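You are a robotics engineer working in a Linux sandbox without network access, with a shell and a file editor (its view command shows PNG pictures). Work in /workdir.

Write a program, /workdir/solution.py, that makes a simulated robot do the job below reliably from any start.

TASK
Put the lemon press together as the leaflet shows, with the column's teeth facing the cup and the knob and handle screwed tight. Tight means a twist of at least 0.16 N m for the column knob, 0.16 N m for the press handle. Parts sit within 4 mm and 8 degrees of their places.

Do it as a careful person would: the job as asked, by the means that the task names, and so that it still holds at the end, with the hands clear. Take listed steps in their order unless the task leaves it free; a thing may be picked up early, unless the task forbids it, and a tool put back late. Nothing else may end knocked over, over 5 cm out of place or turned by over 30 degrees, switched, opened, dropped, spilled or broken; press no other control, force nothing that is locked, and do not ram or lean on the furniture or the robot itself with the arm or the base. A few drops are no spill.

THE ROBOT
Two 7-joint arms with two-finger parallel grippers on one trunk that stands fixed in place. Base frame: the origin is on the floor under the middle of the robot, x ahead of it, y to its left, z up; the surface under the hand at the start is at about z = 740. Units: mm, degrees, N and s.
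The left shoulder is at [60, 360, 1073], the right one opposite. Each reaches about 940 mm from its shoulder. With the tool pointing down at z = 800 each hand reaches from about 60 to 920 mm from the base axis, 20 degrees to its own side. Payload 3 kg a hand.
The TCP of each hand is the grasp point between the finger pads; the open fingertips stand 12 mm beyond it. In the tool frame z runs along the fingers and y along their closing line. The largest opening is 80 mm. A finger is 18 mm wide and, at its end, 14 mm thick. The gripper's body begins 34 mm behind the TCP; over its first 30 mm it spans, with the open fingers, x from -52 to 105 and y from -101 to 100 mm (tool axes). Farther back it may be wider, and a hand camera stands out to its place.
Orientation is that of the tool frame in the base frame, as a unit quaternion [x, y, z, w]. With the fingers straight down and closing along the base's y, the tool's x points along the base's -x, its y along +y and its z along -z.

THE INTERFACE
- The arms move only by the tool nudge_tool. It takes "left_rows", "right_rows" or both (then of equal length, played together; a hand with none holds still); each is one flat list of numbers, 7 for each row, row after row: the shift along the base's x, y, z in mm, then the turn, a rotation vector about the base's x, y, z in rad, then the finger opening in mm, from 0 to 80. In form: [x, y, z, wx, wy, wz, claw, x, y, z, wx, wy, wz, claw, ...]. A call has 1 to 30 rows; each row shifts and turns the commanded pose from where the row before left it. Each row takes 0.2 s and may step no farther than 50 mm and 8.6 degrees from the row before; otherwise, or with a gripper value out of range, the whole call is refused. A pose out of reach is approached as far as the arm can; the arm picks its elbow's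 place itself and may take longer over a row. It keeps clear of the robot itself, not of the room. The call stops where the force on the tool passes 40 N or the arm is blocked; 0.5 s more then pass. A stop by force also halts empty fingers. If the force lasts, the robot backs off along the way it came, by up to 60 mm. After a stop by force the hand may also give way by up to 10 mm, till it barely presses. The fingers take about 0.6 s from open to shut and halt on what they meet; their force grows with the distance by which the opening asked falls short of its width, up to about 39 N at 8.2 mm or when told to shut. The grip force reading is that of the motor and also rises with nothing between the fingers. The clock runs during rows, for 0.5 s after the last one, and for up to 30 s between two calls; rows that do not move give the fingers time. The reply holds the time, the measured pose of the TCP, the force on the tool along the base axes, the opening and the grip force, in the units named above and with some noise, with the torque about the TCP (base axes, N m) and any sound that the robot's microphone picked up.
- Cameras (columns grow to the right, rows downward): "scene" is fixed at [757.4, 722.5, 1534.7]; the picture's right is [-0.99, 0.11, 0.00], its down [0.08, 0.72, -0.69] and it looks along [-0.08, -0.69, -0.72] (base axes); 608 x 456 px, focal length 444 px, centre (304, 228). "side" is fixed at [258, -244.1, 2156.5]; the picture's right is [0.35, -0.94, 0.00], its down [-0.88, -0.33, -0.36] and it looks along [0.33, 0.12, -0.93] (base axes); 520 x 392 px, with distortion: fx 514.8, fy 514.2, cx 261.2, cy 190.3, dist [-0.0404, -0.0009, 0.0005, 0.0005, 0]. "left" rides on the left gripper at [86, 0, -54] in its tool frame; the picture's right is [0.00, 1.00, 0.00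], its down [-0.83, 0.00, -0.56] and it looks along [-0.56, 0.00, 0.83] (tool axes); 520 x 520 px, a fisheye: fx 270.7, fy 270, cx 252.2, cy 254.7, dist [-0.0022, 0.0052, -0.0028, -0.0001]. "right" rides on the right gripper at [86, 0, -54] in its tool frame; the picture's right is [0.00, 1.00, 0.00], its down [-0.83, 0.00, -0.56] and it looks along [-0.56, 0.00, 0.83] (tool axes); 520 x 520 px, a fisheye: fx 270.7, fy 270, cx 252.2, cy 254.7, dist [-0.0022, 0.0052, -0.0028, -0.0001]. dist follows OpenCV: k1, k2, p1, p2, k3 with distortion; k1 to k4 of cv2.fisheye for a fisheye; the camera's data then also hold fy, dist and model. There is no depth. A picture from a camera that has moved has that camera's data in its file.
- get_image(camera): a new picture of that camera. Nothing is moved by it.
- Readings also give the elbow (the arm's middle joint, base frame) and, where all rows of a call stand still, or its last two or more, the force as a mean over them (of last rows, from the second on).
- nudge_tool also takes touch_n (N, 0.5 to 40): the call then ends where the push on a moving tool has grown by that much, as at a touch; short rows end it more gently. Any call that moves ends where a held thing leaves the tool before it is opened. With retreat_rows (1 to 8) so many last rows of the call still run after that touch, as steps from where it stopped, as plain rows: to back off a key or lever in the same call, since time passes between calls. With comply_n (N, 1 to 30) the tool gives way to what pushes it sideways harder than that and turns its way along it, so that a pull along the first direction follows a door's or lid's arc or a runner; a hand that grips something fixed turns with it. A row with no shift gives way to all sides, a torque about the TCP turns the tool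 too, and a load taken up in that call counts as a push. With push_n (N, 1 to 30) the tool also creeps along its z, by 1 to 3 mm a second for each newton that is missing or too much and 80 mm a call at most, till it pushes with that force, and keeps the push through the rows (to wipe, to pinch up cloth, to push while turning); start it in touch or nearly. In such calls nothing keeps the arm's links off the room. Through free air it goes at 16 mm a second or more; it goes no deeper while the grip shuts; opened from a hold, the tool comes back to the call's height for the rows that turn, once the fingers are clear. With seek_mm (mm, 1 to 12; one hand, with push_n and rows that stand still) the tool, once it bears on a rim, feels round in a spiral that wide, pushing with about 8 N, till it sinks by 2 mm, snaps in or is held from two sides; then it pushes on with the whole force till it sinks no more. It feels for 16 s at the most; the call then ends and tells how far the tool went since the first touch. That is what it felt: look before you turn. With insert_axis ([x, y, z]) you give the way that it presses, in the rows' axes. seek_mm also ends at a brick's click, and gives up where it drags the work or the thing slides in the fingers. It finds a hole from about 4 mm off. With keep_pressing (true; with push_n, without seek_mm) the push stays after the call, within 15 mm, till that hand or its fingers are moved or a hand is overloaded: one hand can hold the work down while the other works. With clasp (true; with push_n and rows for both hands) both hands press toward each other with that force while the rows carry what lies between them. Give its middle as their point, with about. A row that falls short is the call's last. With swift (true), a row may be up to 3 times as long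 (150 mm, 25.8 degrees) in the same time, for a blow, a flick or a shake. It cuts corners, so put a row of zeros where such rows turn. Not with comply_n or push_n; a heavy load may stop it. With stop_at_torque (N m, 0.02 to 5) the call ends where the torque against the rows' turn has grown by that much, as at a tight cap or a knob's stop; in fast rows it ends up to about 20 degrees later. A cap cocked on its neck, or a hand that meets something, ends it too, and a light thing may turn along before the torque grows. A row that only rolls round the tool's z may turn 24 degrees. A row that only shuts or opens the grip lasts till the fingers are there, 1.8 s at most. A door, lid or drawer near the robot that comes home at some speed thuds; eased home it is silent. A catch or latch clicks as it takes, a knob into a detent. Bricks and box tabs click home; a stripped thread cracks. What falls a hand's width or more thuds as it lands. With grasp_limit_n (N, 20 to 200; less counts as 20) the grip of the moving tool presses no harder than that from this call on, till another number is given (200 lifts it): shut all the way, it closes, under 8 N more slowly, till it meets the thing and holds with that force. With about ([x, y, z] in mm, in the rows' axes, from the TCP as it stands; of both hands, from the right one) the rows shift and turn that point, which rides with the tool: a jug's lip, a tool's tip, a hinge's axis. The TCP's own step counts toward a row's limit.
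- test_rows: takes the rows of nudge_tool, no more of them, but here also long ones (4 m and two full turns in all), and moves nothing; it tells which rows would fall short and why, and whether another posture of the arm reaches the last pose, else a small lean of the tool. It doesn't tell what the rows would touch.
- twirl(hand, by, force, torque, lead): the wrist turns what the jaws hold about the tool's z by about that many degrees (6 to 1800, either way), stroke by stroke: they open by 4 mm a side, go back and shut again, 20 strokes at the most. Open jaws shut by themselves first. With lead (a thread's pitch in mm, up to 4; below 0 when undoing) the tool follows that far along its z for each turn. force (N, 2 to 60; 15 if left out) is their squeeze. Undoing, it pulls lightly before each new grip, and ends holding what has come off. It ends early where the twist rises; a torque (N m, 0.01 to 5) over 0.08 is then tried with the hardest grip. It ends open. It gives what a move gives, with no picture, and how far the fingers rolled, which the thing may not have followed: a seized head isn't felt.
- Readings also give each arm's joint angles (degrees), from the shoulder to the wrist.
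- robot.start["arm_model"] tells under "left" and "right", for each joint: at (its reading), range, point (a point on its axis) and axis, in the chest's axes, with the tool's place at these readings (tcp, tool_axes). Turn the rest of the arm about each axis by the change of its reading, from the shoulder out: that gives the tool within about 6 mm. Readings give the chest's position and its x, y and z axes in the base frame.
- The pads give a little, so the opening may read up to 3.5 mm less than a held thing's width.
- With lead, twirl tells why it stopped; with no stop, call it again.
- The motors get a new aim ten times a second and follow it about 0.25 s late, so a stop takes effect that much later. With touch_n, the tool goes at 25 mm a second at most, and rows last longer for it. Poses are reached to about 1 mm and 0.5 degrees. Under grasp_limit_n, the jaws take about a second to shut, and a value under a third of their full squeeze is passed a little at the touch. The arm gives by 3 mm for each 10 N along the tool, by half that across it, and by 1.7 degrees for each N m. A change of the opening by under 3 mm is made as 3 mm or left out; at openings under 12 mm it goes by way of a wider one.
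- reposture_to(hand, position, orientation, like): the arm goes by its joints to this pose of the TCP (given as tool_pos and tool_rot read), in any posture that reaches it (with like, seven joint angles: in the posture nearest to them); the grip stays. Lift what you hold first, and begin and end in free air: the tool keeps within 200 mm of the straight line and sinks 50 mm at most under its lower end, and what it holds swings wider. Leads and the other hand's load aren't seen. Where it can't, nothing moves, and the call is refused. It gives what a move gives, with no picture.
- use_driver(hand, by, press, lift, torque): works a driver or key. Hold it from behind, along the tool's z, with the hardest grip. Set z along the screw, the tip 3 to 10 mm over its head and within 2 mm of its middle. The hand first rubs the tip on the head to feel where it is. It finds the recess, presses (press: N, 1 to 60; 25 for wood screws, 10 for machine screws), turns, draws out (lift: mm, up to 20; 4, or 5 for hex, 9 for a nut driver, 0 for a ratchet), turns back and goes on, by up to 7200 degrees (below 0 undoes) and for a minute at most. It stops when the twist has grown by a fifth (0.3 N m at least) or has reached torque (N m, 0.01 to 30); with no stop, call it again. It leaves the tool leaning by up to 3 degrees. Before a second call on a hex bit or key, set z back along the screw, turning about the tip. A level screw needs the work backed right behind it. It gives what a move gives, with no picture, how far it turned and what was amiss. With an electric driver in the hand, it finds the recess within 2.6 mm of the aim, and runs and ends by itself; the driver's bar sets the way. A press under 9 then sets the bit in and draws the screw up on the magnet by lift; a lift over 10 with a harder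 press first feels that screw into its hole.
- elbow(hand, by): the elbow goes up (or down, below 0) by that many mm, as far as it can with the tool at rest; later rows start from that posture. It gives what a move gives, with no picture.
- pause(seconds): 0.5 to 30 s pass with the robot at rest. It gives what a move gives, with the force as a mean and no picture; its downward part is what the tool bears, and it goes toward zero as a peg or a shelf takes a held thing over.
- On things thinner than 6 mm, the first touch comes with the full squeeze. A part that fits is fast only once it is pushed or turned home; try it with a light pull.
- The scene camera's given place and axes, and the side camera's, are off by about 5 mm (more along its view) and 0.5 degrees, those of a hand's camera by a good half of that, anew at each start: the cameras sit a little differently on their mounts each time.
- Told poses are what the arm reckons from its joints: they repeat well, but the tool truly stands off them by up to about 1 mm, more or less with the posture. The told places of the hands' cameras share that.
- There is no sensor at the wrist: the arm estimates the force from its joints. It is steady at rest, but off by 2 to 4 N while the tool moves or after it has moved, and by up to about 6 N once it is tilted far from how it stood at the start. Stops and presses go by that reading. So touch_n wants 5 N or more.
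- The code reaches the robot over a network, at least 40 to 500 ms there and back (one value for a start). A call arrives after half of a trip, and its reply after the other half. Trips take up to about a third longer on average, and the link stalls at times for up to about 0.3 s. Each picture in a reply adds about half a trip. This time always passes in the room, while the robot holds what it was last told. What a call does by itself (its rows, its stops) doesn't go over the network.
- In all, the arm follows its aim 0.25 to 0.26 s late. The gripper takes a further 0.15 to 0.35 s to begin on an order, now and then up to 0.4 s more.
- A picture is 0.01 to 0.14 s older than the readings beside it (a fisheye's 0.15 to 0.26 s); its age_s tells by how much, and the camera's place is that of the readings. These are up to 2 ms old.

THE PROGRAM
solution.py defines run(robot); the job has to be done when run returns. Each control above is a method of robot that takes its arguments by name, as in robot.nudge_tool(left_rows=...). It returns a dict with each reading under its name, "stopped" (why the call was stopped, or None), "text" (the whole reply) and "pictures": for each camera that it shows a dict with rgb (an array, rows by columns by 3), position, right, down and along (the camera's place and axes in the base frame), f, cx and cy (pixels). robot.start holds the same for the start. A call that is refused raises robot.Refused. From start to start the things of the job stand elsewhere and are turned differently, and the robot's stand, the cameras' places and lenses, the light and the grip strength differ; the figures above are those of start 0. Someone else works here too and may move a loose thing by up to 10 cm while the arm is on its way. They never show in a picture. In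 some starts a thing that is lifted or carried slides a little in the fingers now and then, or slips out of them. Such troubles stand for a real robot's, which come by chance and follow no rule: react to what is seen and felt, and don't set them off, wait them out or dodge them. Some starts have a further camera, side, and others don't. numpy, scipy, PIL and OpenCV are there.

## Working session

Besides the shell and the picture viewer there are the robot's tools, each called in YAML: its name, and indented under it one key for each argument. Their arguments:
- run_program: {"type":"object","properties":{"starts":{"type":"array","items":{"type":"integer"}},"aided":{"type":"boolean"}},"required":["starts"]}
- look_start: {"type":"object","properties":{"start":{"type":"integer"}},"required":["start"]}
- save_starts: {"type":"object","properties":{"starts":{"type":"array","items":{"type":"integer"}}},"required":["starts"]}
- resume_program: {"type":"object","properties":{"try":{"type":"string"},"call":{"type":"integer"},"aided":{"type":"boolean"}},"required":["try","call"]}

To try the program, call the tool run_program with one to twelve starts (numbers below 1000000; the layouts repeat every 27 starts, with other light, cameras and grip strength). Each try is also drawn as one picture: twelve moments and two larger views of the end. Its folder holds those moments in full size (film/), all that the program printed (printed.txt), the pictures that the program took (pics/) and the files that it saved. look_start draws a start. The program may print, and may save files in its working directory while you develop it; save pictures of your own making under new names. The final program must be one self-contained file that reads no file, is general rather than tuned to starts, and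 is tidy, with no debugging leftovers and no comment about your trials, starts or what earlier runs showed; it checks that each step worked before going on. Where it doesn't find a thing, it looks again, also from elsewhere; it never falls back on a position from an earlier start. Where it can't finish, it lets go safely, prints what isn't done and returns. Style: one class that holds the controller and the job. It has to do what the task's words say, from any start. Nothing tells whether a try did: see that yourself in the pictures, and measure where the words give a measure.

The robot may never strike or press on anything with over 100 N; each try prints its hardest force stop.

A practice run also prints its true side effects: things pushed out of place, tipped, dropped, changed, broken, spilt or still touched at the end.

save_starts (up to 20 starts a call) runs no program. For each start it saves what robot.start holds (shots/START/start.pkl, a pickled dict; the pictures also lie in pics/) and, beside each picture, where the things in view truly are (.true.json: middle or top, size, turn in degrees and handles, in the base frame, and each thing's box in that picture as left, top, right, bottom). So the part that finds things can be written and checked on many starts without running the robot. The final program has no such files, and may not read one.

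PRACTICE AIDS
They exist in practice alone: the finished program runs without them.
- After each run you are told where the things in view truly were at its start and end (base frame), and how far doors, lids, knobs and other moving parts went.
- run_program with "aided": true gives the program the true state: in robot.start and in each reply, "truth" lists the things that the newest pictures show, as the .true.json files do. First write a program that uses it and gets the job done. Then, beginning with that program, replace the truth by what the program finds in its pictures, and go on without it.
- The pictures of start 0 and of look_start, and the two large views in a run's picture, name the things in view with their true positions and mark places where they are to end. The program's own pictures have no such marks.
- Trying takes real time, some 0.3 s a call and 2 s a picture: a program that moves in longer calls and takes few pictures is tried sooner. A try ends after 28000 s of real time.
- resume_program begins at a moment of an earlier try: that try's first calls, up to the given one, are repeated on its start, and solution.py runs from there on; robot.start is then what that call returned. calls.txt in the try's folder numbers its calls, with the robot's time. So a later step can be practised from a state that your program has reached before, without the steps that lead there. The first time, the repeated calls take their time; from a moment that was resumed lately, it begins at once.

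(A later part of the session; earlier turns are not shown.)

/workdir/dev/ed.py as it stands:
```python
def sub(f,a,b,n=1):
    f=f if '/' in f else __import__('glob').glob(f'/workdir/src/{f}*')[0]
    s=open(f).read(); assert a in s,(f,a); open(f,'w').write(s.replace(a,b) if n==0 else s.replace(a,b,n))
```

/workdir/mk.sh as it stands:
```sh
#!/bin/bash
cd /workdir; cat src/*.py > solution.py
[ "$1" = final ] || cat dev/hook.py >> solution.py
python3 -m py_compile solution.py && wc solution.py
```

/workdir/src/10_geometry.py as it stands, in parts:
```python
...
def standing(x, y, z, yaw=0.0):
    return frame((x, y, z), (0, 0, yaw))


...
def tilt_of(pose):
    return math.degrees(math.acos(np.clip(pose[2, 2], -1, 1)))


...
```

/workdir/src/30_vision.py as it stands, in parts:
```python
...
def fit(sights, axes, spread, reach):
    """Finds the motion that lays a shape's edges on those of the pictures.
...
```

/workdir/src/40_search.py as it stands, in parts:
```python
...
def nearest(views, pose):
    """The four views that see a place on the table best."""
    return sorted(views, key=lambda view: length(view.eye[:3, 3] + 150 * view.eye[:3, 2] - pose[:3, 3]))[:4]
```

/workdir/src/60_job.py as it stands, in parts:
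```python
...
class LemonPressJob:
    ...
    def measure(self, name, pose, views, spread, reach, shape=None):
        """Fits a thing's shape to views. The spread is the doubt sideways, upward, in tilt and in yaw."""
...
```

```bash
cd /workdir; cat src/10_geometry.py src/20_shapes.py src/25_consts.py src/30_vision.py; cat t42.py; cat dev/hook.py
```

```text
"""Assembles the lemon press with two arms, guided by the hand cameras and by touch."""
import contextlib
import itertools
import math
from collections import Counter
from types import SimpleNamespace as Record

import cv2
import numpy as np
from scipy.spatial import ConvexHull
from scipy.spatial.transform import Rotation

HANDS = ("left", "right")
TABLE = 740.0
DOWN = np.diag([-1.0, 1.0, -1.0, 1.0])


# ---------------------------------------------------------------- poses (4 x 4 matrices, mm)

def frame(position=(0, 0, 0), turn=(0, 0, 0)):
    """The pose with this position and this rotation vector (degrees)."""
    pose = np.eye(4)
    pose[:3, :3] = Rotation.from_rotvec(np.array(turn, float), degrees=True).as_matrix()
    pose[:3, 3] = position
    return pose


def standing(x, y, z, yaw=0.0):
    return frame((x, y, z), (0, 0, yaw))


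def shifted(pose, x=0.0, y=0.0, z=0.0):
    return frame((x, y, z)) @ pose


def inverse(pose):
    return np.linalg.inv(pose)


def apply(poses, points):
    return points @ np.swapaxes(poses[..., :3, :3], -1, -2) + poses[..., None, :3, 3]


def turn_of(matrix):
    return Rotation.from_matrix(matrix[:3, :3]).as_rotvec(degrees=True)


def yaw_of(pose):
    return math.degrees(math.atan2(pose[1, 0] - pose[0, 1], pose[0, 0] + pose[1, 1]))


def tilt_of(pose):
    return math.degrees(math.acos(np.clip(pose[2, 2], -1, 1)))


def lean_of(tools):
    """How many degrees the fingers are from pointing straight down."""
    return np.degrees(np.arccos(np.clip(-tools[..., 2, 2], -1, 1)))


def wrapped(angle, period=360.0):
    return (angle + period / 2) % period - period / 2


def length(vectors):
    return np.linalg.norm(vectors, axis=-1)


def dot(a, b):
    return np.sum(a * b, -1)


def ramp(values, low, high):
    return np.clip((values - low) / (high - low), 0, 1)


def unit(vectors):
    return vectors / (length(vectors)[..., None] + 1e-9)


# ---------------------------------------------------------------- shapes

ORANGE, DARK, STEEL, WOOD, PAPER, BARE = range(6)


def loft(tone, outlines):
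    """The closed surface through a loop of outlines: its triangles, and its edges with both normals."""
    a = np.array(outlines, float)
    b, d = np.roll(a, -1, 1), np.roll(a, -1, 0)
    c = np.roll(b, -1, 0)
    normal = unit(np.cross(c - a, d - b))
    faces = np.stack([a, b, c, a, c, d], 2).reshape(-1, 3, 3)
    edges = np.stack([a, b, np.roll(normal, 1, 0), normal, a, d, np.roll(normal, 1, 1), normal], 2).reshape(-1, 4, 3)
    faces = faces[length(np.cross(faces[:, 1] - faces[:, 0], faces[:, 2] - faces[:, 0])) > 1e-3]
    edges = edges[(length(edges[:, 1] - edges[:, 0]) > 1e-3) & (np.sum(edges[:, 2] * edges[:, 3], 1) < 0.9999)]
    return Record(faces=faces, edges=edges, face_tones=np.full(len(faces), tone), edge_tones=np.full(len(edges), tone))


def turned(tone, profile, at=(0, 0), sides=32):
    """A solid of revolution; the profile lists (radius, height), going up on the outside."""
    angle = np.arange(sides) * 2 * np.pi / sides
    circle = np.c_[np.cos(angle), np.sin(angle)]
    return loft(tone, [np.c_[at + r * circle, np.full(sides, z)] for r, z in profile])


def squared(tone, profile, at=(0, 0), longer=0.0, corners=None):
    """As turned, with outlines that are rectangles: (half width in x, height), longer in y."""
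    angle = np.radians(np.arange(4)[:, None] * 90 + (np.linspace(0, 90, 6) if corners else 45))
    signs = np.array([[1, 1], [-1, 1], [-1, -1], [1, -1]])[:, None]
    arcs = np.stack([np.cos(angle), np.sin(angle)], -1)
    outlines = []
    for half, z in profile:
        radii = np.minimum(np.broadcast_to(corners or 0.0, 4), half)[:, None, None]
        points = (signs * ([half, half + longer * (half > 0)] - radii) + radii * arcs).reshape(-1, 2)
        outlines.append(np.c_[at + points, np.full(len(points), z)])
    return loft(tone, outlines)


def prism(tone, outline, bottom, top):
    """An upright prism on a convex outline that runs anticlockwise."""
    outline = np.array(outline, float)
    middle = outline * 0 + outline.mean(0)
    levels = (middle, bottom), (outline, bottom), (outline, top), (middle, top)
    return loft(tone, [np.c_[points, np.full(len(points), z)] for points, z in levels])


def box(tone, x0, x1, y0, y1, z0, z1):
    return prism(tone, [(x0, y0), (x1, y0), (x1, y1), (x0, y1)], z0, z1)


def placed(shape, pose):
    faces, edges = apply(pose, shape.faces), shape.edges @ pose[:3, :3].T
    edges[:, :2] += pose[:3, 3]
    return Record(**{**vars(shape), "faces": faces if np.linalg.det(pose) > 0 else faces[:, ::-1], "edges": edges})


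def joined(*shapes):
    return Record(**{key: np.concatenate([vars(shape)[key] for shape in shapes]) for key in vars(shapes[0])})


def wire(*paths):
    """A shape that is nothing but lines through these points."""
    ends = np.concatenate([np.stack([path[:-1], path[1:]], 1) for path in paths])
    edges = np.concatenate([ends, np.broadcast_to([[1, 0, 0], [-1, 0, 0]], ends.shape)], 1)
    return Record(faces=np.zeros((0, 3, 3)), edges=edges, face_tones=np.zeros(0, int), edge_tones=np.full(len(edges), PAPER))


def cloud(shape, pitch):
    """Points all over a shape, about a pitch apart, and their tones."""
    a, b, c = shape.faces.transpose(1, 0, 2)
    areas = length(np.cross(b - a, c - a))
    random = np.random.default_rng(0)
    index = random.choice(len(areas), int(3 * areas.sum() / pitch ** 2), p=areas / areas.sum())
    points = np.einsum("ni,nij->nj", random.dirichlet([1, 1, 1], len(index)), shape.faces[index])
    _, kept = np.unique(np.floor(points / pitch), axis=0, return_index=True)
    return points[kept], shape.face_tones[index][kept]


def both_fingers(finger, gap):
    one = placed(finger, frame((0, gap / 2, 0)))
    return joined(one, placed(one, np.diag([1.0, -1.0, 1.0, 1.0])))


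def sleeve(half, bottom, top):
    return squared(ORANGE, [(half, bottom), (half, top - 1), (half - 1, top), (10.6, top), (9.4, top - 1), (9.4, bottom)],
                   corners=1.2)


def rod(tone, radius, bottom, top, at=(0, 0), sides=24):
    return turned(tone, [(0, bottom), (radius, bottom), (radius, top), (0, top)], at, sides)


# Each part of the press stands on z = 0, turned as it is in the finished press: the cup to -y, the handle to +x.
SHAPES = dict(
    foot=joined(
        squared(ORANGE, [(0, 0), (59.5, 0), (59.5, 10), (57.5, 12), (0, 12)], (0, -45), 25, (18.8, 18.8, 42.6, 42.6)),
        sleeve(19.8, 12, 72),
        turned(ORANGE, [(32.8, 12), (32.8, 15.5), (28.4, 15.5), (28.4, 12)], (0, -70))),
    cup=turned(STEEL, [(0, 0), (26.8, 0), (27.6, 52), (27.4, 52), (26.4, 2), (0, 2)]),
    column=joined(box(STEEL, -8.8, 8.8, -8.8, 8.8, 0, 190), box(DARK, -13.8, 13.8, -13.8, 13.8, 76.5, 83),
                  rod(STEEL, 3.7, 189, 202, sides=16)),
    arm=joined(sleeve(17.8, 0, 26), box(ORANGE, -11.8, 11.8, -28, -16, 0, 11.2),
               turned(ORANGE, [(46, 0), (46, 11.7), (35.9, 11.7), (35.9, 0)], (0, -70))),
    funnel=joined(
        turned(STEEL, [(0, 0), (13.8, 0), (13.8, 3.3), (35, 23), (35, 35.2), (41, 35.2), (41, 48.8), (40.4, 48.8),
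                       (40.4, 38), (33.4, 38), (33.4, 23), (10, 4), (0, 4)]),
        box(DARK, 40, 63.7, -6.8, 6.8, 38.4, 48)),
    strainer=turned(STEEL, [(0, 0), (37.2, 0), (37.2, 2), (19.4, 2), (19.9, 12), (17.3, 21), (10, 29), (0, 36)]),
    spring=turned(DARK, [(17.6, 1.5), (17.6, 33.7), (14.8, 33.7), (14.8, 1.5)]),
    head=joined(
        sleeve(18.6, 0, 33.8),
        squared(ORANGE, [(0, 23.8), (8.8, 23.8), (8.8, 34.3), (7.3, 35.8), (0, 35.8)], (0, -49.7), 23, 2),
        turned(STEEL, [(0, 0), (34.3, 0), (32.7, 9), (27.5, 18), (18.4, 25), (0, 28)], (0, -70)),
        placed(rod(ORANGE, 15, 17, 52.1), frame((0, 0, 16.8), (0, 90, 0))),
        rod(STEEL, 10, 28, 35, (41, 0), 16), rod(STEEL, 3.6, 34, 47, (41, 0), 16)),
    knob=turned(DARK, [(0, 0), (14.9, 0), (14.9, 15.8), (10.5, 20), (0, 20)]),
    handle=joined(
        turned(STEEL, [(0, 0), (9.5, 0), (9.5, 13.9), (4.9, 20.6), (4.9, 65), (0, 65)], sides=24),
        turned(DARK, [(0, 62.6), (9.1, 62.6), (12.8, 66.8), (12.8, 111.2), (9.6, 115), (0, 115)])),
    block=box(WOOD, -75, 75, -40, 40, 0, 36),
    leaflet=placed(prism(PAPER, [(-94.4, 0), (96, 0), (80.7, 264.6)], -215, 215), frame(turn=[120 / math.sqrt(3)] * 3)))
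PLAIN = dict(cup=rod(STEEL, 27.6, 0, 52), spring=rod(DARK, 17.6, 0, 34), foot=SHAPES["foot"])    # to seek by colour
CLOUDS = {name: cloud(shape, 3)[0] for name, shape in SHAPES.items()}
IN_BLOCK = dict(column=standing(-35, 0, 6, 90), handle=standing(40, 0, 36))

# The hand, in the tool frame.
FINGER = joined(box(DARK, -9, 9, 0, 14.5, -10, 12), box(PAPER, -10.5, 10.5, 8, 21, -20, -8),
                box(PAPER, -10.5, 10.5, 14, 27, -36, -18))
PALM = box(PAPER, -21, 21, -102, 102, -60, -34)
HAND = joined(PALM, box(PAPER, -32, 32, -104, 104, -115, -60), box(PAPER, -53, -20, -16, 16, -90, -34),
              box(DARK, 70, 106, -15, 15, -82, -40), box(DARK, 25, 80, -15, 15, -100, -55),
              box(PAPER, -45, 45, -88, 88, -200, -110))
FINGER_LINES = wire(
    [(8.68, 1.5, 8.95), (8.68, 14.4, 8.95), (8.68, 14.4, -5.5)], [(8.68, 9.39, 8.95), (8.68, 9.39, -6)],
    [(7, 7.99, -6.58), (-8.09, 7.99, -6.58), (-8.09, 1, -6.58)], [(9.75, 8.84, -9), (9.75, 17.15, -22)],
    [(9.75, 15.78, -8), (9.75, 25.52, -23), (9.75, 25.5, -33)], [(-9.75, 9.04, -8), (-9.75, 13.78, -17)])
CAMERA_MOUNT = np.array([[0, -0.827, -0.5622, 86.5], [1, 0, 0, 0], [0, -0.5622, 0.827, -54.6], [0, 0, 0, 1]])
IMAGE_CIRCLE = 290
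CREASE = math.cos(math.radians(50))
CLEAR_EDGE = 0.18
ORANGENESS = 0.25
TOOTH_PITCH = 6.0

# ---------------------------------------------------------------- fitting a shape to pictures

def to_pixels(view, points):
    """Where points of the base frame appear in a fisheye view."""
    local = (points - view.eye[:3, 3]) @ view.eye[:3, :3]
    off_axis = np.hypot(local[..., 0], local[..., 1]) + 1e-9
    angle = np.arctan2(off_axis, local[..., 2])
    scale = angle * np.polyval([*view.dist[::-1], 1], angle ** 2) / off_axis
    return local[..., :2] * scale[..., None] * view.focal + view.centre


def in_picture(view, pixels, margin=4):
    inside = np.all((pixels > margin) & (pixels < np.array(view.rgb.shape[1::-1]) - 1 - margin), -1)
    return inside & (length(pixels - view.centre) < IMAGE_CIRCLE - margin)


def sample(image, pixels):
    pixels = pixels.astype(np.float32)
    return cv2.remap(image, pixels[..., 0], pixels[..., 1], cv2.INTER_LINEAR, borderMode=cv2.BORDER_REPLICATE)


def hidden(eye, points, faces):
    """Which points lie behind any of the triangles."""
    rays = (points - eye).astype(np.float32)
    a, b, c = (faces - eye).astype(np.float32).transpose(1, 0, 2)
    volume = np.sum(a * np.cross(c, b), 1)
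    a, b, c, volume = (array[volume > 0] for array in (a, b, c, volume))
    u, v, w = (rays @ np.cross(p, q).T for p, q in ((b, a), (c, b), (a, c)))
    return np.any((u >= 0) & (v >= 0) & (w >= 0) & (u + v + w > volume), 1)


def visible_edges(shape, view, blockers):
    """Evenly spread points on the outline and the creases of a placed shape, with their normals in the picture."""
    eye = view.eye[:3, 3]
    start, end, first, second = shape.edges.transpose(1, 0, 2)
    facing = [np.sum(normal * (eye - start), 1) > 0 for normal in (first, second)]
    outline = facing[0] != facing[1]
    chosen = np.flatnonzero(outline | (facing[0] & (np.sum(first * second, 1) < CREASE)))
    run = np.r_[0, np.cumsum(length(to_pixels(view, end[chosen]) - to_pixels(view, start[chosen])))]
    spacing = max(3.0, run[-1] / 500)
    marks = np.arange(spacing / 2, run[-1], spacing)
    slot = np.searchsorted(run, marks) - 1
    index, share = chosen[slot], (marks - run[slot]) / np.diff(run)[slot]
    points = start[index] + share[:, None] * (end - start)[index]
    outward = unit(first + second)[index]
    pixels = to_pixels(view, points)
    seen = in_picture(view, pixels)
    seen[seen] = ~hidden(eye, (points + 0.4 * outward)[seen], np.concatenate([shape.faces, *blockers]))
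    along = unit(to_pixels(view, points + 0.1 * unit(end - start)[index]) - pixels)
    normals = np.c_[-along[:, 1], along[:, 0]]
    normals *= np.where(np.sum(normals * (to_pixels(view, points + 0.1 * outward) - pixels), 1) < 0, -1, 1)[:, None]
    tones = np.where(outline[index], shape.edge_tones[index], -1)
    return Record(points=points[seen], pixels=pixels[seen], normals=normals[seen], tones=tones[seen],
                  index=index[seen], share=share[seen], whole=len(points))


def orangeness(colour):
    return (colour[..., 0] - colour[..., 1]) / (colour[..., 0] + 20)


def edge_strength(view, edges, reach):
    """How much the picture looks like the wanted edge, in half pixels across each edge point."""
    steps = np.arange(-2 * reach - 2, 2 * reach + 3) / 2
    across = edges.pixels[:, None] + steps[:, None] * edges.normals[:, None]
    along = (edges.normals @ [[0, 1], [-1, 0]])[:, None]
    colour = sum(sample(view.rgb, across + side * along) for side in (-1.2, 0, 1.2)) / 3
    rise = (colour[:, 4:] - colour[:, :-4]) + (colour[:, 3:-1] - colour[:, 1:-3])
    strength = length(rise) / (colour.mean((1, 2))[:, None] + 25)
    dark, orange = edges.tones == DARK, edges.tones == ORANGE
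    strength[dark] *= np.where(rise[dark].sum(-1) > 0, 1, 0.3)
    strength[orange] *= np.where(orangeness(colour[orange, :-4]) > ORANGENESS, 1, 0.3)
    return strength


def saturated(strength):
    return strength ** 2 / (strength ** 2 + CLEAR_EDGE ** 2)


def nearest_edge(strength):
    """For each row, the offset (pixels) of the best peak near the middle, and how clear it is."""
    before, peak, after = strength[:, :-2], strength[:, 1:-1], strength[:, 2:]
    offsets = (np.arange(peak.shape[1]) - peak.shape[1] // 2) / 2
    merit = ((peak >= before) & (peak > after)) * np.sqrt(peak) * np.exp(-(offsets / 2.5) ** 2)
    best = np.arange(len(peak)), merit.argmax(1)
    finer = (before - after)[best] / np.minimum((before - 2 * peak + after)[best], -1e-6) / 4
    found = merit[best] > 0
    return (offsets[best[1]] + finer) * found, saturated(peak[best]) * found


def edge_slopes(view, edges, axes):
    """Pixels that each edge point moves across itself for a mm or a degree along or about the axes."""
    arms = edges.points - axes[:3, 3]
    motions = [np.broadcast_to(axis, arms.shape) for axis in axes[:3, :3].T]
    motions += [np.radians(np.cross(axis, arms)) for axis in axes[:3, :3].T]
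    moved = to_pixels(view, edges.points + 0.05 * np.array(motions))
    return np.sum((moved - edges.pixels) * edges.normals, -1).T / 0.05


def search_step(slopes, strength, reach):
    """The step, in spreads of the prior, that lays most edge points on edges; tried on a lattice."""
    _, sizes, directions = np.linalg.svd(slopes / math.sqrt(len(slopes)), full_matrices=False)
    spans = np.minimum(2.5 * sizes, reach)
    pitch = 0.8
    while np.prod(2 * (spans // pitch) + 1) > 6000:
        pitch *= 1.1
    ticks = [np.arange(-(span // pitch), span // pitch + 1) * pitch / (size + 1e-9) for span, size in zip(spans, sizes)]
    steps = np.array(list(itertools.product(*ticks))) @ directions
    merit = np.sqrt(saturated(strength)).astype(np.float32)
    merit = cv2.GaussianBlur(merit, (0, 1), pitch) - cv2.GaussianBlur(merit, (0, 1), 8 + 2 * pitch)
    merit[:, [0, -1]] = 0
    some = np.arange(0, len(slopes), 1 + len(slopes) // 500)
    slots = np.clip(np.rint(2 * (steps @ slopes[some].T + reach)), 0, 4 * reach).astype(np.int32)
    return steps[np.argmax(merit[some, slots].mean(1) - 0.004 * np.sum(steps ** 2, 1))]


def fit(sights, axes, spread, reach):
    """Finds the motion that lays a shape's edges on those of the pictures.

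    Each sight is a view, the shape as it is expected, and the triangles that may hide it. The spread tells
    how far the shape may be off: mm along the axes and degrees about them. Edges are sought within reach pixels.
    """
    spread, state = np.array(spread, float), np.zeros(6)
    result = Record(motion=np.eye(4), match=0.0, seen=0.0)
    for span in [reach] * (reach > 4) + [max(4, reach // 2)] * (reach > 12) + [4] * 4:
        slopes, strength, whole = [], [], 0
        for view, shape, blockers in sights:
            edges = visible_edges(placed(shape, result.motion), view, blockers)
            whole += edges.whole
            if len(edges.points):
                slopes.append(edge_slopes(view, edges, axes) * spread)
                strength.append(edge_strength(view, edges, span))
        if sum(map(len, slopes)) < 15:
            return Record(motion=np.eye(4), match=0.0, seen=0.0)
        slopes, strength = np.concatenate(slopes), np.concatenate(strength)
        if span > 4:
            state = state + search_step(slopes, strength, span)
        else:
            offsets, clearness = nearest_edge(strength)
            step = np.zeros(6)
            for scale in (1.5, 1.0, 0.7, 0.6):
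                agree = clearness / (1 + ((offsets - slopes @ step) / scale) ** 2) ** 2
                weighted = slopes.T * agree / 1.2 ** 2
                step = np.linalg.solve(weighted @ slopes + np.eye(6), weighted @ offsets - state)
            state = state + step
            result.match = np.mean(np.sqrt(clearness) * np.exp(-(offsets - slopes @ step) ** 2 / 1.5))
            result.seen = len(slopes) / whole
        result.motion = axes @ frame(*(state * spread).reshape(2, 3)) @ inverse(axes)
    return result


def light_on(view, points, blockers):
    """The logarithm of the brightness at these points; NaN where the view does not show them."""
    pixels = to_pixels(view, points)
    seen = in_picture(view, pixels) & ~hidden(view.eye[:3, 3], points, np.concatenate(blockers))
    return np.where(seen, np.log(sample(view.rgb, pixels[None])[0].mean(-1) + 20), np.nan)


def teeth(view, column, blockers):
    """How clearly the column's side to -y shows teeth: over 1 if it does, NaN if the view cannot tell."""
    heights = np.arange(108, 168, 0.5)
    points = apply(column, np.c_[0 * heights, 0 * heights - 9.5, heights])
    ends = to_pixels(view, points[[0, -1]])
    if dot(unit(view.eye[:3, 3] - points[0]), -column[:3, 1]) < 0.35 or length(ends[1] - ends[0]) < 44:
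        return np.nan
    light, window = light_on(view, points, blockers), np.hanning(len(points))
    ripple = (light - light @ window / window.sum()) * window
    return abs(np.mean(ripple * np.exp(2j * np.pi * heights / TOOTH_PITCH))) / 0.01


def mouth(view, cup, blockers):
    """The same for the cup's top: its mouth shows streaks of light, whereas its bottom is plain."""
    points = apply(cup, np.array([(x, y, 52.5) for x in range(-14, 15, 4) for y in range(-14, 15, 4)]))
    if dot(unit(view.eye[:3, 3] - points[0]), cup[:3, 2]) < 0.15:
        return np.nan
    return light_on(view, points, blockers).std() / 0.05


def bore(view, knob, blockers):
    """The same for the knob's underside, which has a black hole in its middle."""
    points = apply(knob, np.array([(r * x, r * y, -0.5) for r in (1.5, 8) for x, y in ((1, 0), (0, 1), (-1, 0), (0, -1))]))
    if dot(unit(view.eye[:3, 3] - points[0]), -knob[:3, 2]) < 0.3:
        return np.nan
    light = light_on(view, points, blockers)
    return (light[4:].min() - light[:4].min()) / 0.2


# ================= DEV HOOK
import pickle as _pk, time as _time, traceback as _tb, copy as _copy
_NAMES=dict(foot='press foot',cup='juice cup',column='toothed column',arm='ring arm',funnel='juice funnel',strainer='strainer cone',spring='return spring',head='press head',knob='column knob',handle='press handle',block='drying block',leaflet='press leaflet')
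_OFF={'foot':(0,45),'arm':(0,49),'funnel':(-11.5,0),'head':(-10.5,43.5)}
_S=Record(f=None,depth=0,n=0,truth={},job=None,short=[])
def _log(t):
    if _S.f is None: _S.f=open('log.txt','w')
    _S.f.write(f"{_S.n:4d} {_S.job.readings['clock']:6.1f} "+'  '*_S.depth+t+'\n'); _S.f.flush()
def _p(p): return f"({p[0,3]:.1f},{p[1,3]:.1f},{p[2,3]:.1f} y{yaw_of(p):.1f} t{tilt_of(p):.1f})"
def _tp(p):
    q=p@inverse(DOWN); return f"({p[0,3]:.1f},{p[1,3]:.1f},{p[2,3]:.1f} y{yaw_of(q):.1f} t{tilt_of(q):.1f})"
def _a(a):
    if isinstance(a,np.ndarray): return (_p(a) if a[2,2]>0 else _tp(a)) if a.shape==(4,4) else 'arr'
    if isinstance(a,Record):
        if hasattr(a,'hold'): return f"<{a.name} {a.hand} cost {a.cost:.1f} goal{_p(a.goal)} hold{_tp(a.hold)}>"
        if hasattr(a,'rgb'): return f'v{a.id}'
        if hasattr(a,'match'): return f"m{a.match:.2f} s{a.seen:.2f}"+(_p(a.pose) if hasattr(a,'pose') else '')
        return 'rec'
    if isinstance(a,(list,tuple)): return '['+' '.join(_a(x) for x in a[:8])+']'
    if isinstance(a,dict): return 'dict'
    if isinstance(a,float): return f'{a:.2f}'
    return str(a)
def _err(n,p):
    t=_S.truth.get(_NAMES[n])
    if not t: return ''
    tp=standing(*t['centre'][:2],t['foot_top_z'][0],t['yaw'])@frame((*_OFF.get(n,(0,0)),0))
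    c=CLOUDS[n]; mid=apply(p,((c.min(0)+c.max(0))/2)[None])[0]; w=apply(p,c)
    e=mid-t['centre']
    return f" ERR({e[0]:.1f},{e[1]:.1f},{w[:,2].min()-t['foot_top_z'][0]:.1f} y{wrapped(yaw_of(p)-t['yaw']):.0f}) truetilt {t['tilt']} z{t['foot_top_z'][0]}"
def _wrap(name,quiet=False):
    if not hasattr(LemonPressJob,name): return
    f=getattr(LemonPressJob,name)
    def g(self,*a,**k):
        head=name+' '+' '.join(_a(x) for x in a)+' '.join(f' {x}={_a(y)}' for x,y in k.items())
        if not quiet: _log('> '+head)
        _S.depth+=1; t0=_time.process_time()
        try: r=f(self,*a,**k)
        except (InterruptedError,RuntimeError) as e:
            if not hasattr(e,'logged'): e.logged=1; _log(f'!! {e}'); _S.short.append(f'!!@{_S.n}')
            raise
        finally: _S.depth-=1
        extra=''
        if name in('locate','search') and a[0] in self.poses: extra=_p(self.poses[a[0]])+_err(a[0],self.poses[a[0]])
        if name=='locate_held' and self.held:
            p=self.tool(self.held.hand)@self.held.pose; extra=f"inhand {self.held.pose[:3,3].round(1)} world"+_p(p)+_err(self.held.name,p)
        if name=='take_stock': extra=' '.join(self.fitted)
        if name=='next_plan' and r and not r.base: _S.short.append(f"aside:{r.name}")
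        dt=_time.process_time()-t0
        _log(('' if quiet else '< ')+(head if quiet else name)+' = '+_a(r)+' '+extra+(f' cpu{dt:.0f}' if dt>3 else ''))
        return r
    setattr(LemonPressJob,name,g)
for _n in 'survey carry_out grasp lift lower screw_down unscrew let_go park watch take_stock'.split(): _wrap(_n)
for _n in 'locate locate_held search choose_site next_plan feasible hindrances find_on_press find_in_block'.split(): _wrap(_n,True)
_roll=LemonPressJob.roll
def _r(self,hand,axis,angle,*a):
    r=_roll(self,hand,axis,angle,*a); t=_S.truth.get(_NAMES[self.held.name])
    if angle==-2 and t: _log(f"stroke true {t['centre']} y{t['yaw']} t{t['tilt']}")
    return r
LemonPressJob.roll=_r
_fit=fit
def fit(sights,axes,spread,reach):
    r=_fit(sights,axes,spread,reach)
    if not _S.mute: m=inverse(axes)@r.motion@axes; _log(f"  fit m{r.match:.2f} s{r.seen:.2f} d{m[:3,3].round(1)} r{turn_of(m).round(1)}")
    return r
_S.mute=False
def _muted(name):
    f=getattr(LemonPressJob,name)
    def g(self,*a,**k):
        was=_S.mute; _S.mute=True
        try: return f(self,*a,**k)
        finally: _S.mute=was
    setattr(LemonPressJob,name,g)
_muted('search'); _muted('find_on_press')
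_S.was=None
def _jolt():
    J=_S.job
    if 'strainer' not in J.fitted or _NAMES['strainer'] not in _S.truth: _S.was=None; return
    f,t=_S.truth[_NAMES['funnel']],_S.truth[_NAMES['strainer']]; now=np.array([f['yaw'],t['yaw'],t['tilt']])
    if _S.was is not None and abs(wrapped(now-_S.was)).max()>4: m=f'JOLT@{_S.n}{wrapped(now-_S.was)}'; _S.short.append(m); _log(m)
    _S.was=now
class _Robot:
    def __init__(s,robot): s.r=robot; s.start=robot.start; s.Refused=robot.Refused
    def __getattr__(s,control):
        def g(**k):
            L=getattr(s.r,control)(**k); _S.n+=1
            for t in L.get('truth') or []: _S.truth[t['name']]=t
            _jolt()
            if control not in('get_image','test_rows'): _S.job.readings.update(L); _logcall(_S.job,control,k,L['stopped'],L)
            return L
        return g
def _logcall(self,control,k,r,L):
    if control!='get_image':
        h='left' if 'left_rows' in k or k.get('hand')=='left' else 'right' if 'right_rows' in k or k.get('hand')=='right' else (self.held.hand if self.held else 'left')
        o={x:y for x,y in k.items() if not x.endswith('_rows') and x!='hand'}
        sound=' '.join(l for l in L['text'].split('\n') if 'sound' in l or 'hear' in l)
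        _log(f". {control[:5]} {h[0]} {_tp(self.tool(h))} g{L[h+'_finger_gap']}/{L[h+'_grip_force']:.0f} F{L[h+'_wrist_force']} T{L[h+'_torque']} E{[int(x) for x in L[h+'_elbow'][1:]]} Q{[int(x) for x in L[h+'_joint angles'][:6]]} q7={L[h+'_joint angles'][6]} {o or ''} {'STOP '+r if r else ''} {sound}"+(' TXT '+L['text'].split('\n')[0] if control=='twirl' else ''))
        if r and 'as much as was asked' not in r and 'left the tool' not in r and control!='twirl': _S.short.append(f'STOP@{_S.n}:'+r.split('): ')[-1][:26])
_look=LemonPressJob.look
def _l(self,hand):
    v=_look(self,hand); v.id=_S.n
    _pk.dump(dict(view={**vars(v),'rgb':v.rgb.astype(np.uint8)},poses=self.poses,held=self.held,mounts=self.mounts,riders=self.riders,truth=dict(_S.truth),table=self.table,site=self.site,tries=self.tries,tightened=self.tightened,gaps=self.gaps),open(f'v{v.id:04d}.pkl','wb'))
    return v
LemonPressJob.look=_l
def run(robot):
    J=_S.job=LemonPressJob(_Robot(robot)); t0=_time.time()
    if 'PREP' in globals(): PREP(J)
    try: J.run()
    except Exception: print(_tb.format_exc()[-900:])
    bad=_S.short
    print(f"calls {_S.n} wall {_time.time()-t0:.0f}s",' | '.join(bad)[:700])cat: t42.py: No such file or directory
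```

```bash
cd /workdir; ls; ls dev; cat dev/t42.py; cat dev/t27.py; cat dev/ed.py; cat mx.sh
```

```text
__pycache__
at.sh
dev
lg.sh
mk.sh
mx.sh
pics
runs
shots
solution.py
src
start0
tab.txt
tools_tab.py
v.png
v2.png
v3.png
alib.py
ba.py
cams.pkl
cases30.pkl
e1.py
e10.py
e2.py
e3.py
e4.py
e5.py
e6.py
e7.py
e8.py
e9.py
ed.py
eng.py
fun42.pkl
geo.py
hook.py
mont.py
orth.py
prep.py
res31_0.pkl
res31_1.pkl
rp.py
sba.py
shapes_src.txt
src_v1
sv.py
t1.py
t10.py
t11.py
t12.py
t13.py
t14.py
t15.py
t16.py
t17.py
t18.py
t19.py
t2.py
t20.py
t21.py
t22.py
t23.py
t24.py
t25.py
t26.py
t27.py
t28.py
t29.py
t3.py
t30.py
t31.py
t32.py
t33.py
t34.py
t35.py
t36.py
t37.py
t38.py
t39.py
t4.py
t40.py
t41.py
t42.py
t5.py
t6.py
t7.py
t8.py
t9.py
tr.py
x1.py
x2.py
x3.py
x4.py
x5.py
xlib.py
z1.py
z2.py
z3.py
z4.py
z5.py
z6.py
z7.py
z8.py
z9.py
from t16 import *
import re,pickle
ims=[]; S=[]
for run in ('042_start9','042_start13','040_start58'):
    L=open(rd(run)+'/log.txt').read()
    m=list(re.finditer(r'^ *(\d+) .*search funnel \[arr arr\] \[(.*?)\] = None \(',L,re.M))[-1]
    V=views(run,[int(x[1:]) for x in m.group(2).split()]); n=int(m.group(1))
    nxt=[i for i in range(n+1,n+40) if os.path.exists(f'{rd(run)}/v{i:04d}.pkl')]
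    J=JOB2(V[-1]); J.poses.pop('funnel',None); t0=time.time()
    vol=tone_volume(V),tone_volume(V,J.table); free=(J.table|np.roll(J.table,-8,0))&~covered(J.poses,4)
    R=[J.find_by_colour('funnel',r,free,vol[0],V) for r in rests('funnel')]
    print(run,[(round(tilt_of(r)),round(x.match,2)) for r,x in zip(rests('funnel'),R)],f'{time.time()-t0:.0f}s')
    b=max(R,key=lambda r:r.match); near=nearest(V,b.pose)
    Q=[J.measure('funnel',b.pose@standing(0,0,0,y),near,(2,1,3,6),8) for y in range(0,360,12)]
    print([round(q.match,2) for q in Q]); q=max(Q,key=lambda r:r.match); p=q.pose
    print(q.match,tilt_of(p),'tab dir z',p[2,0].round(2),'closing z',p[2,1].round(2),'tab h',apply(p,np.array([[54,0,43.]]))[0,2]-740,V[-1].truth[NAMES['funnel']])
    J.poses['funnel']=p; S.append((run,[int(x[1:]) for x in m.group(2).split()],p))
    print(desc(J.feasible(J.aside_plans('funnel'))))
    ims+=[overlay(v,[(placed(SHAPES['funnel'],p),J.blockers(v,'funnel'))],300,20) for v in near]
mont(ims,4,'/workdir/v.png'); pickle.dump(S,open('fun42.pkl','wb'))
"""offline search + plan for every drop"""
from t16 import *
import re
def events(run):
    L=open(rd(run)+'/log.txt').read()
    for m in re.finditer(r'^ *(\d+) .*!! the (\w+) slipped',L,re.M):
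        n,name=int(m.group(1)),m.group(2)
        s=re.search(r'^ *(\d+) .*search '+name+' .?arr',L[m.end():],re.M)
        if not s: continue
        ids=[i for i in range(n,int(s.group(1))+1) if os.path.exists(f'{rd(run)}/v{i:04d}.pkl')]
        yield name,ids
def case(run,name,ids):
    V=views(run,ids); J=JOB2(V[-1]); J.poses.pop(name,None); return V,J
def truth(V,name): return V[-1].truth.get(NAMES[name])
def mid(name,p): c=CLOUDS[name]; return apply(p,((c.min(0)+c.max(0))/2)[None])[0]
if __name__=='__main__':
  ims=[]
  for a in sys.argv[1:]:
    run,_,only=a.partition(':')
    for name,ids in events(run):
        if only and name!=only: continue
        V,J=case(run,name,ids); t=truth(V,name); vol=tone_volume(V[:8]),tone_volume(V[:8],J.table); t0=time.time()
        om=J.measure; log=[]; J.measure=lambda *a:(log.append(om(*a)),log[-1])[1]
        J.search(name,vol,V); p=J.poses.get(name); dt=time.time()-t0; m=log[-1].match; best=max(r.match for r in log)
        out=f"{run} {name}@{ids[0]} true {t['centre']} t{t['tilt']} | {dt:.0f}s best {best:.2f} "
        if p is not None:
            out+=f"m{m:.2f} err {length(mid(name,p)-t['centre']):.0f} t{tilt_of(p):.0f} -> {desc(J.next_plan())}"
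        print(out,flush=True)
        q=p if p is not None and length(mid(name,p)-t['centre'])<20 else standing(*t['centre'])@frame(-CLOUDS[name].mean(0))
        ims+=[overlay(v,[(placed(SHAPES[name],q),J.blockers(v,name))],300,30) for v in nearest(V,q)[:2]]
  mont(ims,4,'/workdir/v.png')
def sub(f,a,b,n=1):
    f=f if '/' in f else __import__('glob').glob(f'/workdir/src/{f}*')[0]
    s=open(f).read(); assert a in s,(f,a); open(f,'w').write(s.replace(a,b) if n==0 else s.replace(a,b,n))
#!/bin/bash
cd /workdir; cat src/*.py dev/hook.py $1 > solution.py; python3 -m py_compile solution.py
```

```bash
cd /workdir/dev; export OMP_NUM_THREADS=1; python3 - <<'E'
from ed import sub
sub('60','''        best = max(results, key=lambda result: result.match + 0.03 * (tilt_of(result.pose) < 15))
''','''        best = max(results, key=lambda result: result.match + 0.03 * (tilt_of(result.pose) < 15))
        if name == "funnel" and tilt_of(best.pose) > 15:        # tipped over, its tab may point any way
            near, spun = nearest(views, best.pose), [best.pose @ standing(0, 0, 0, yaw) for yaw in range(0, 360, 12)]
            best = max((self.measure(name, pose, near, (2, 1, 3, 6), 8) for pose in spun), key=lambda fit: fit.match)
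''')
sub('60','(abs(picks[:, 2, 1]) < 0.25)','(abs(picks[:, 2, 1]) < 0.35)')
E
cd ..; ./mk.sh; cd dev; timeout 550 python3 t27.py 042_start13:funnel 040_start58:funnel 2>&1 | tail
```

```text
 1632 10368 87778 solution.py
042_start13 funnel@37 true [579.0, -285.0, 761.0] t37 | 407s best 0.49 m0.49 err 186 t1 -> handle left cost 3.7 pick lean12 put lean12 goal [655. 450. 740.] t0 base None
042_start13 funnel@116 true [579.0, -285.0, 761.0] t37 | 89s best 0.70 m0.70 err 2 t37 -> handle left cost 3.7 pick lean12 put lean12 goal [655. 450. 740.] t0 base None
```

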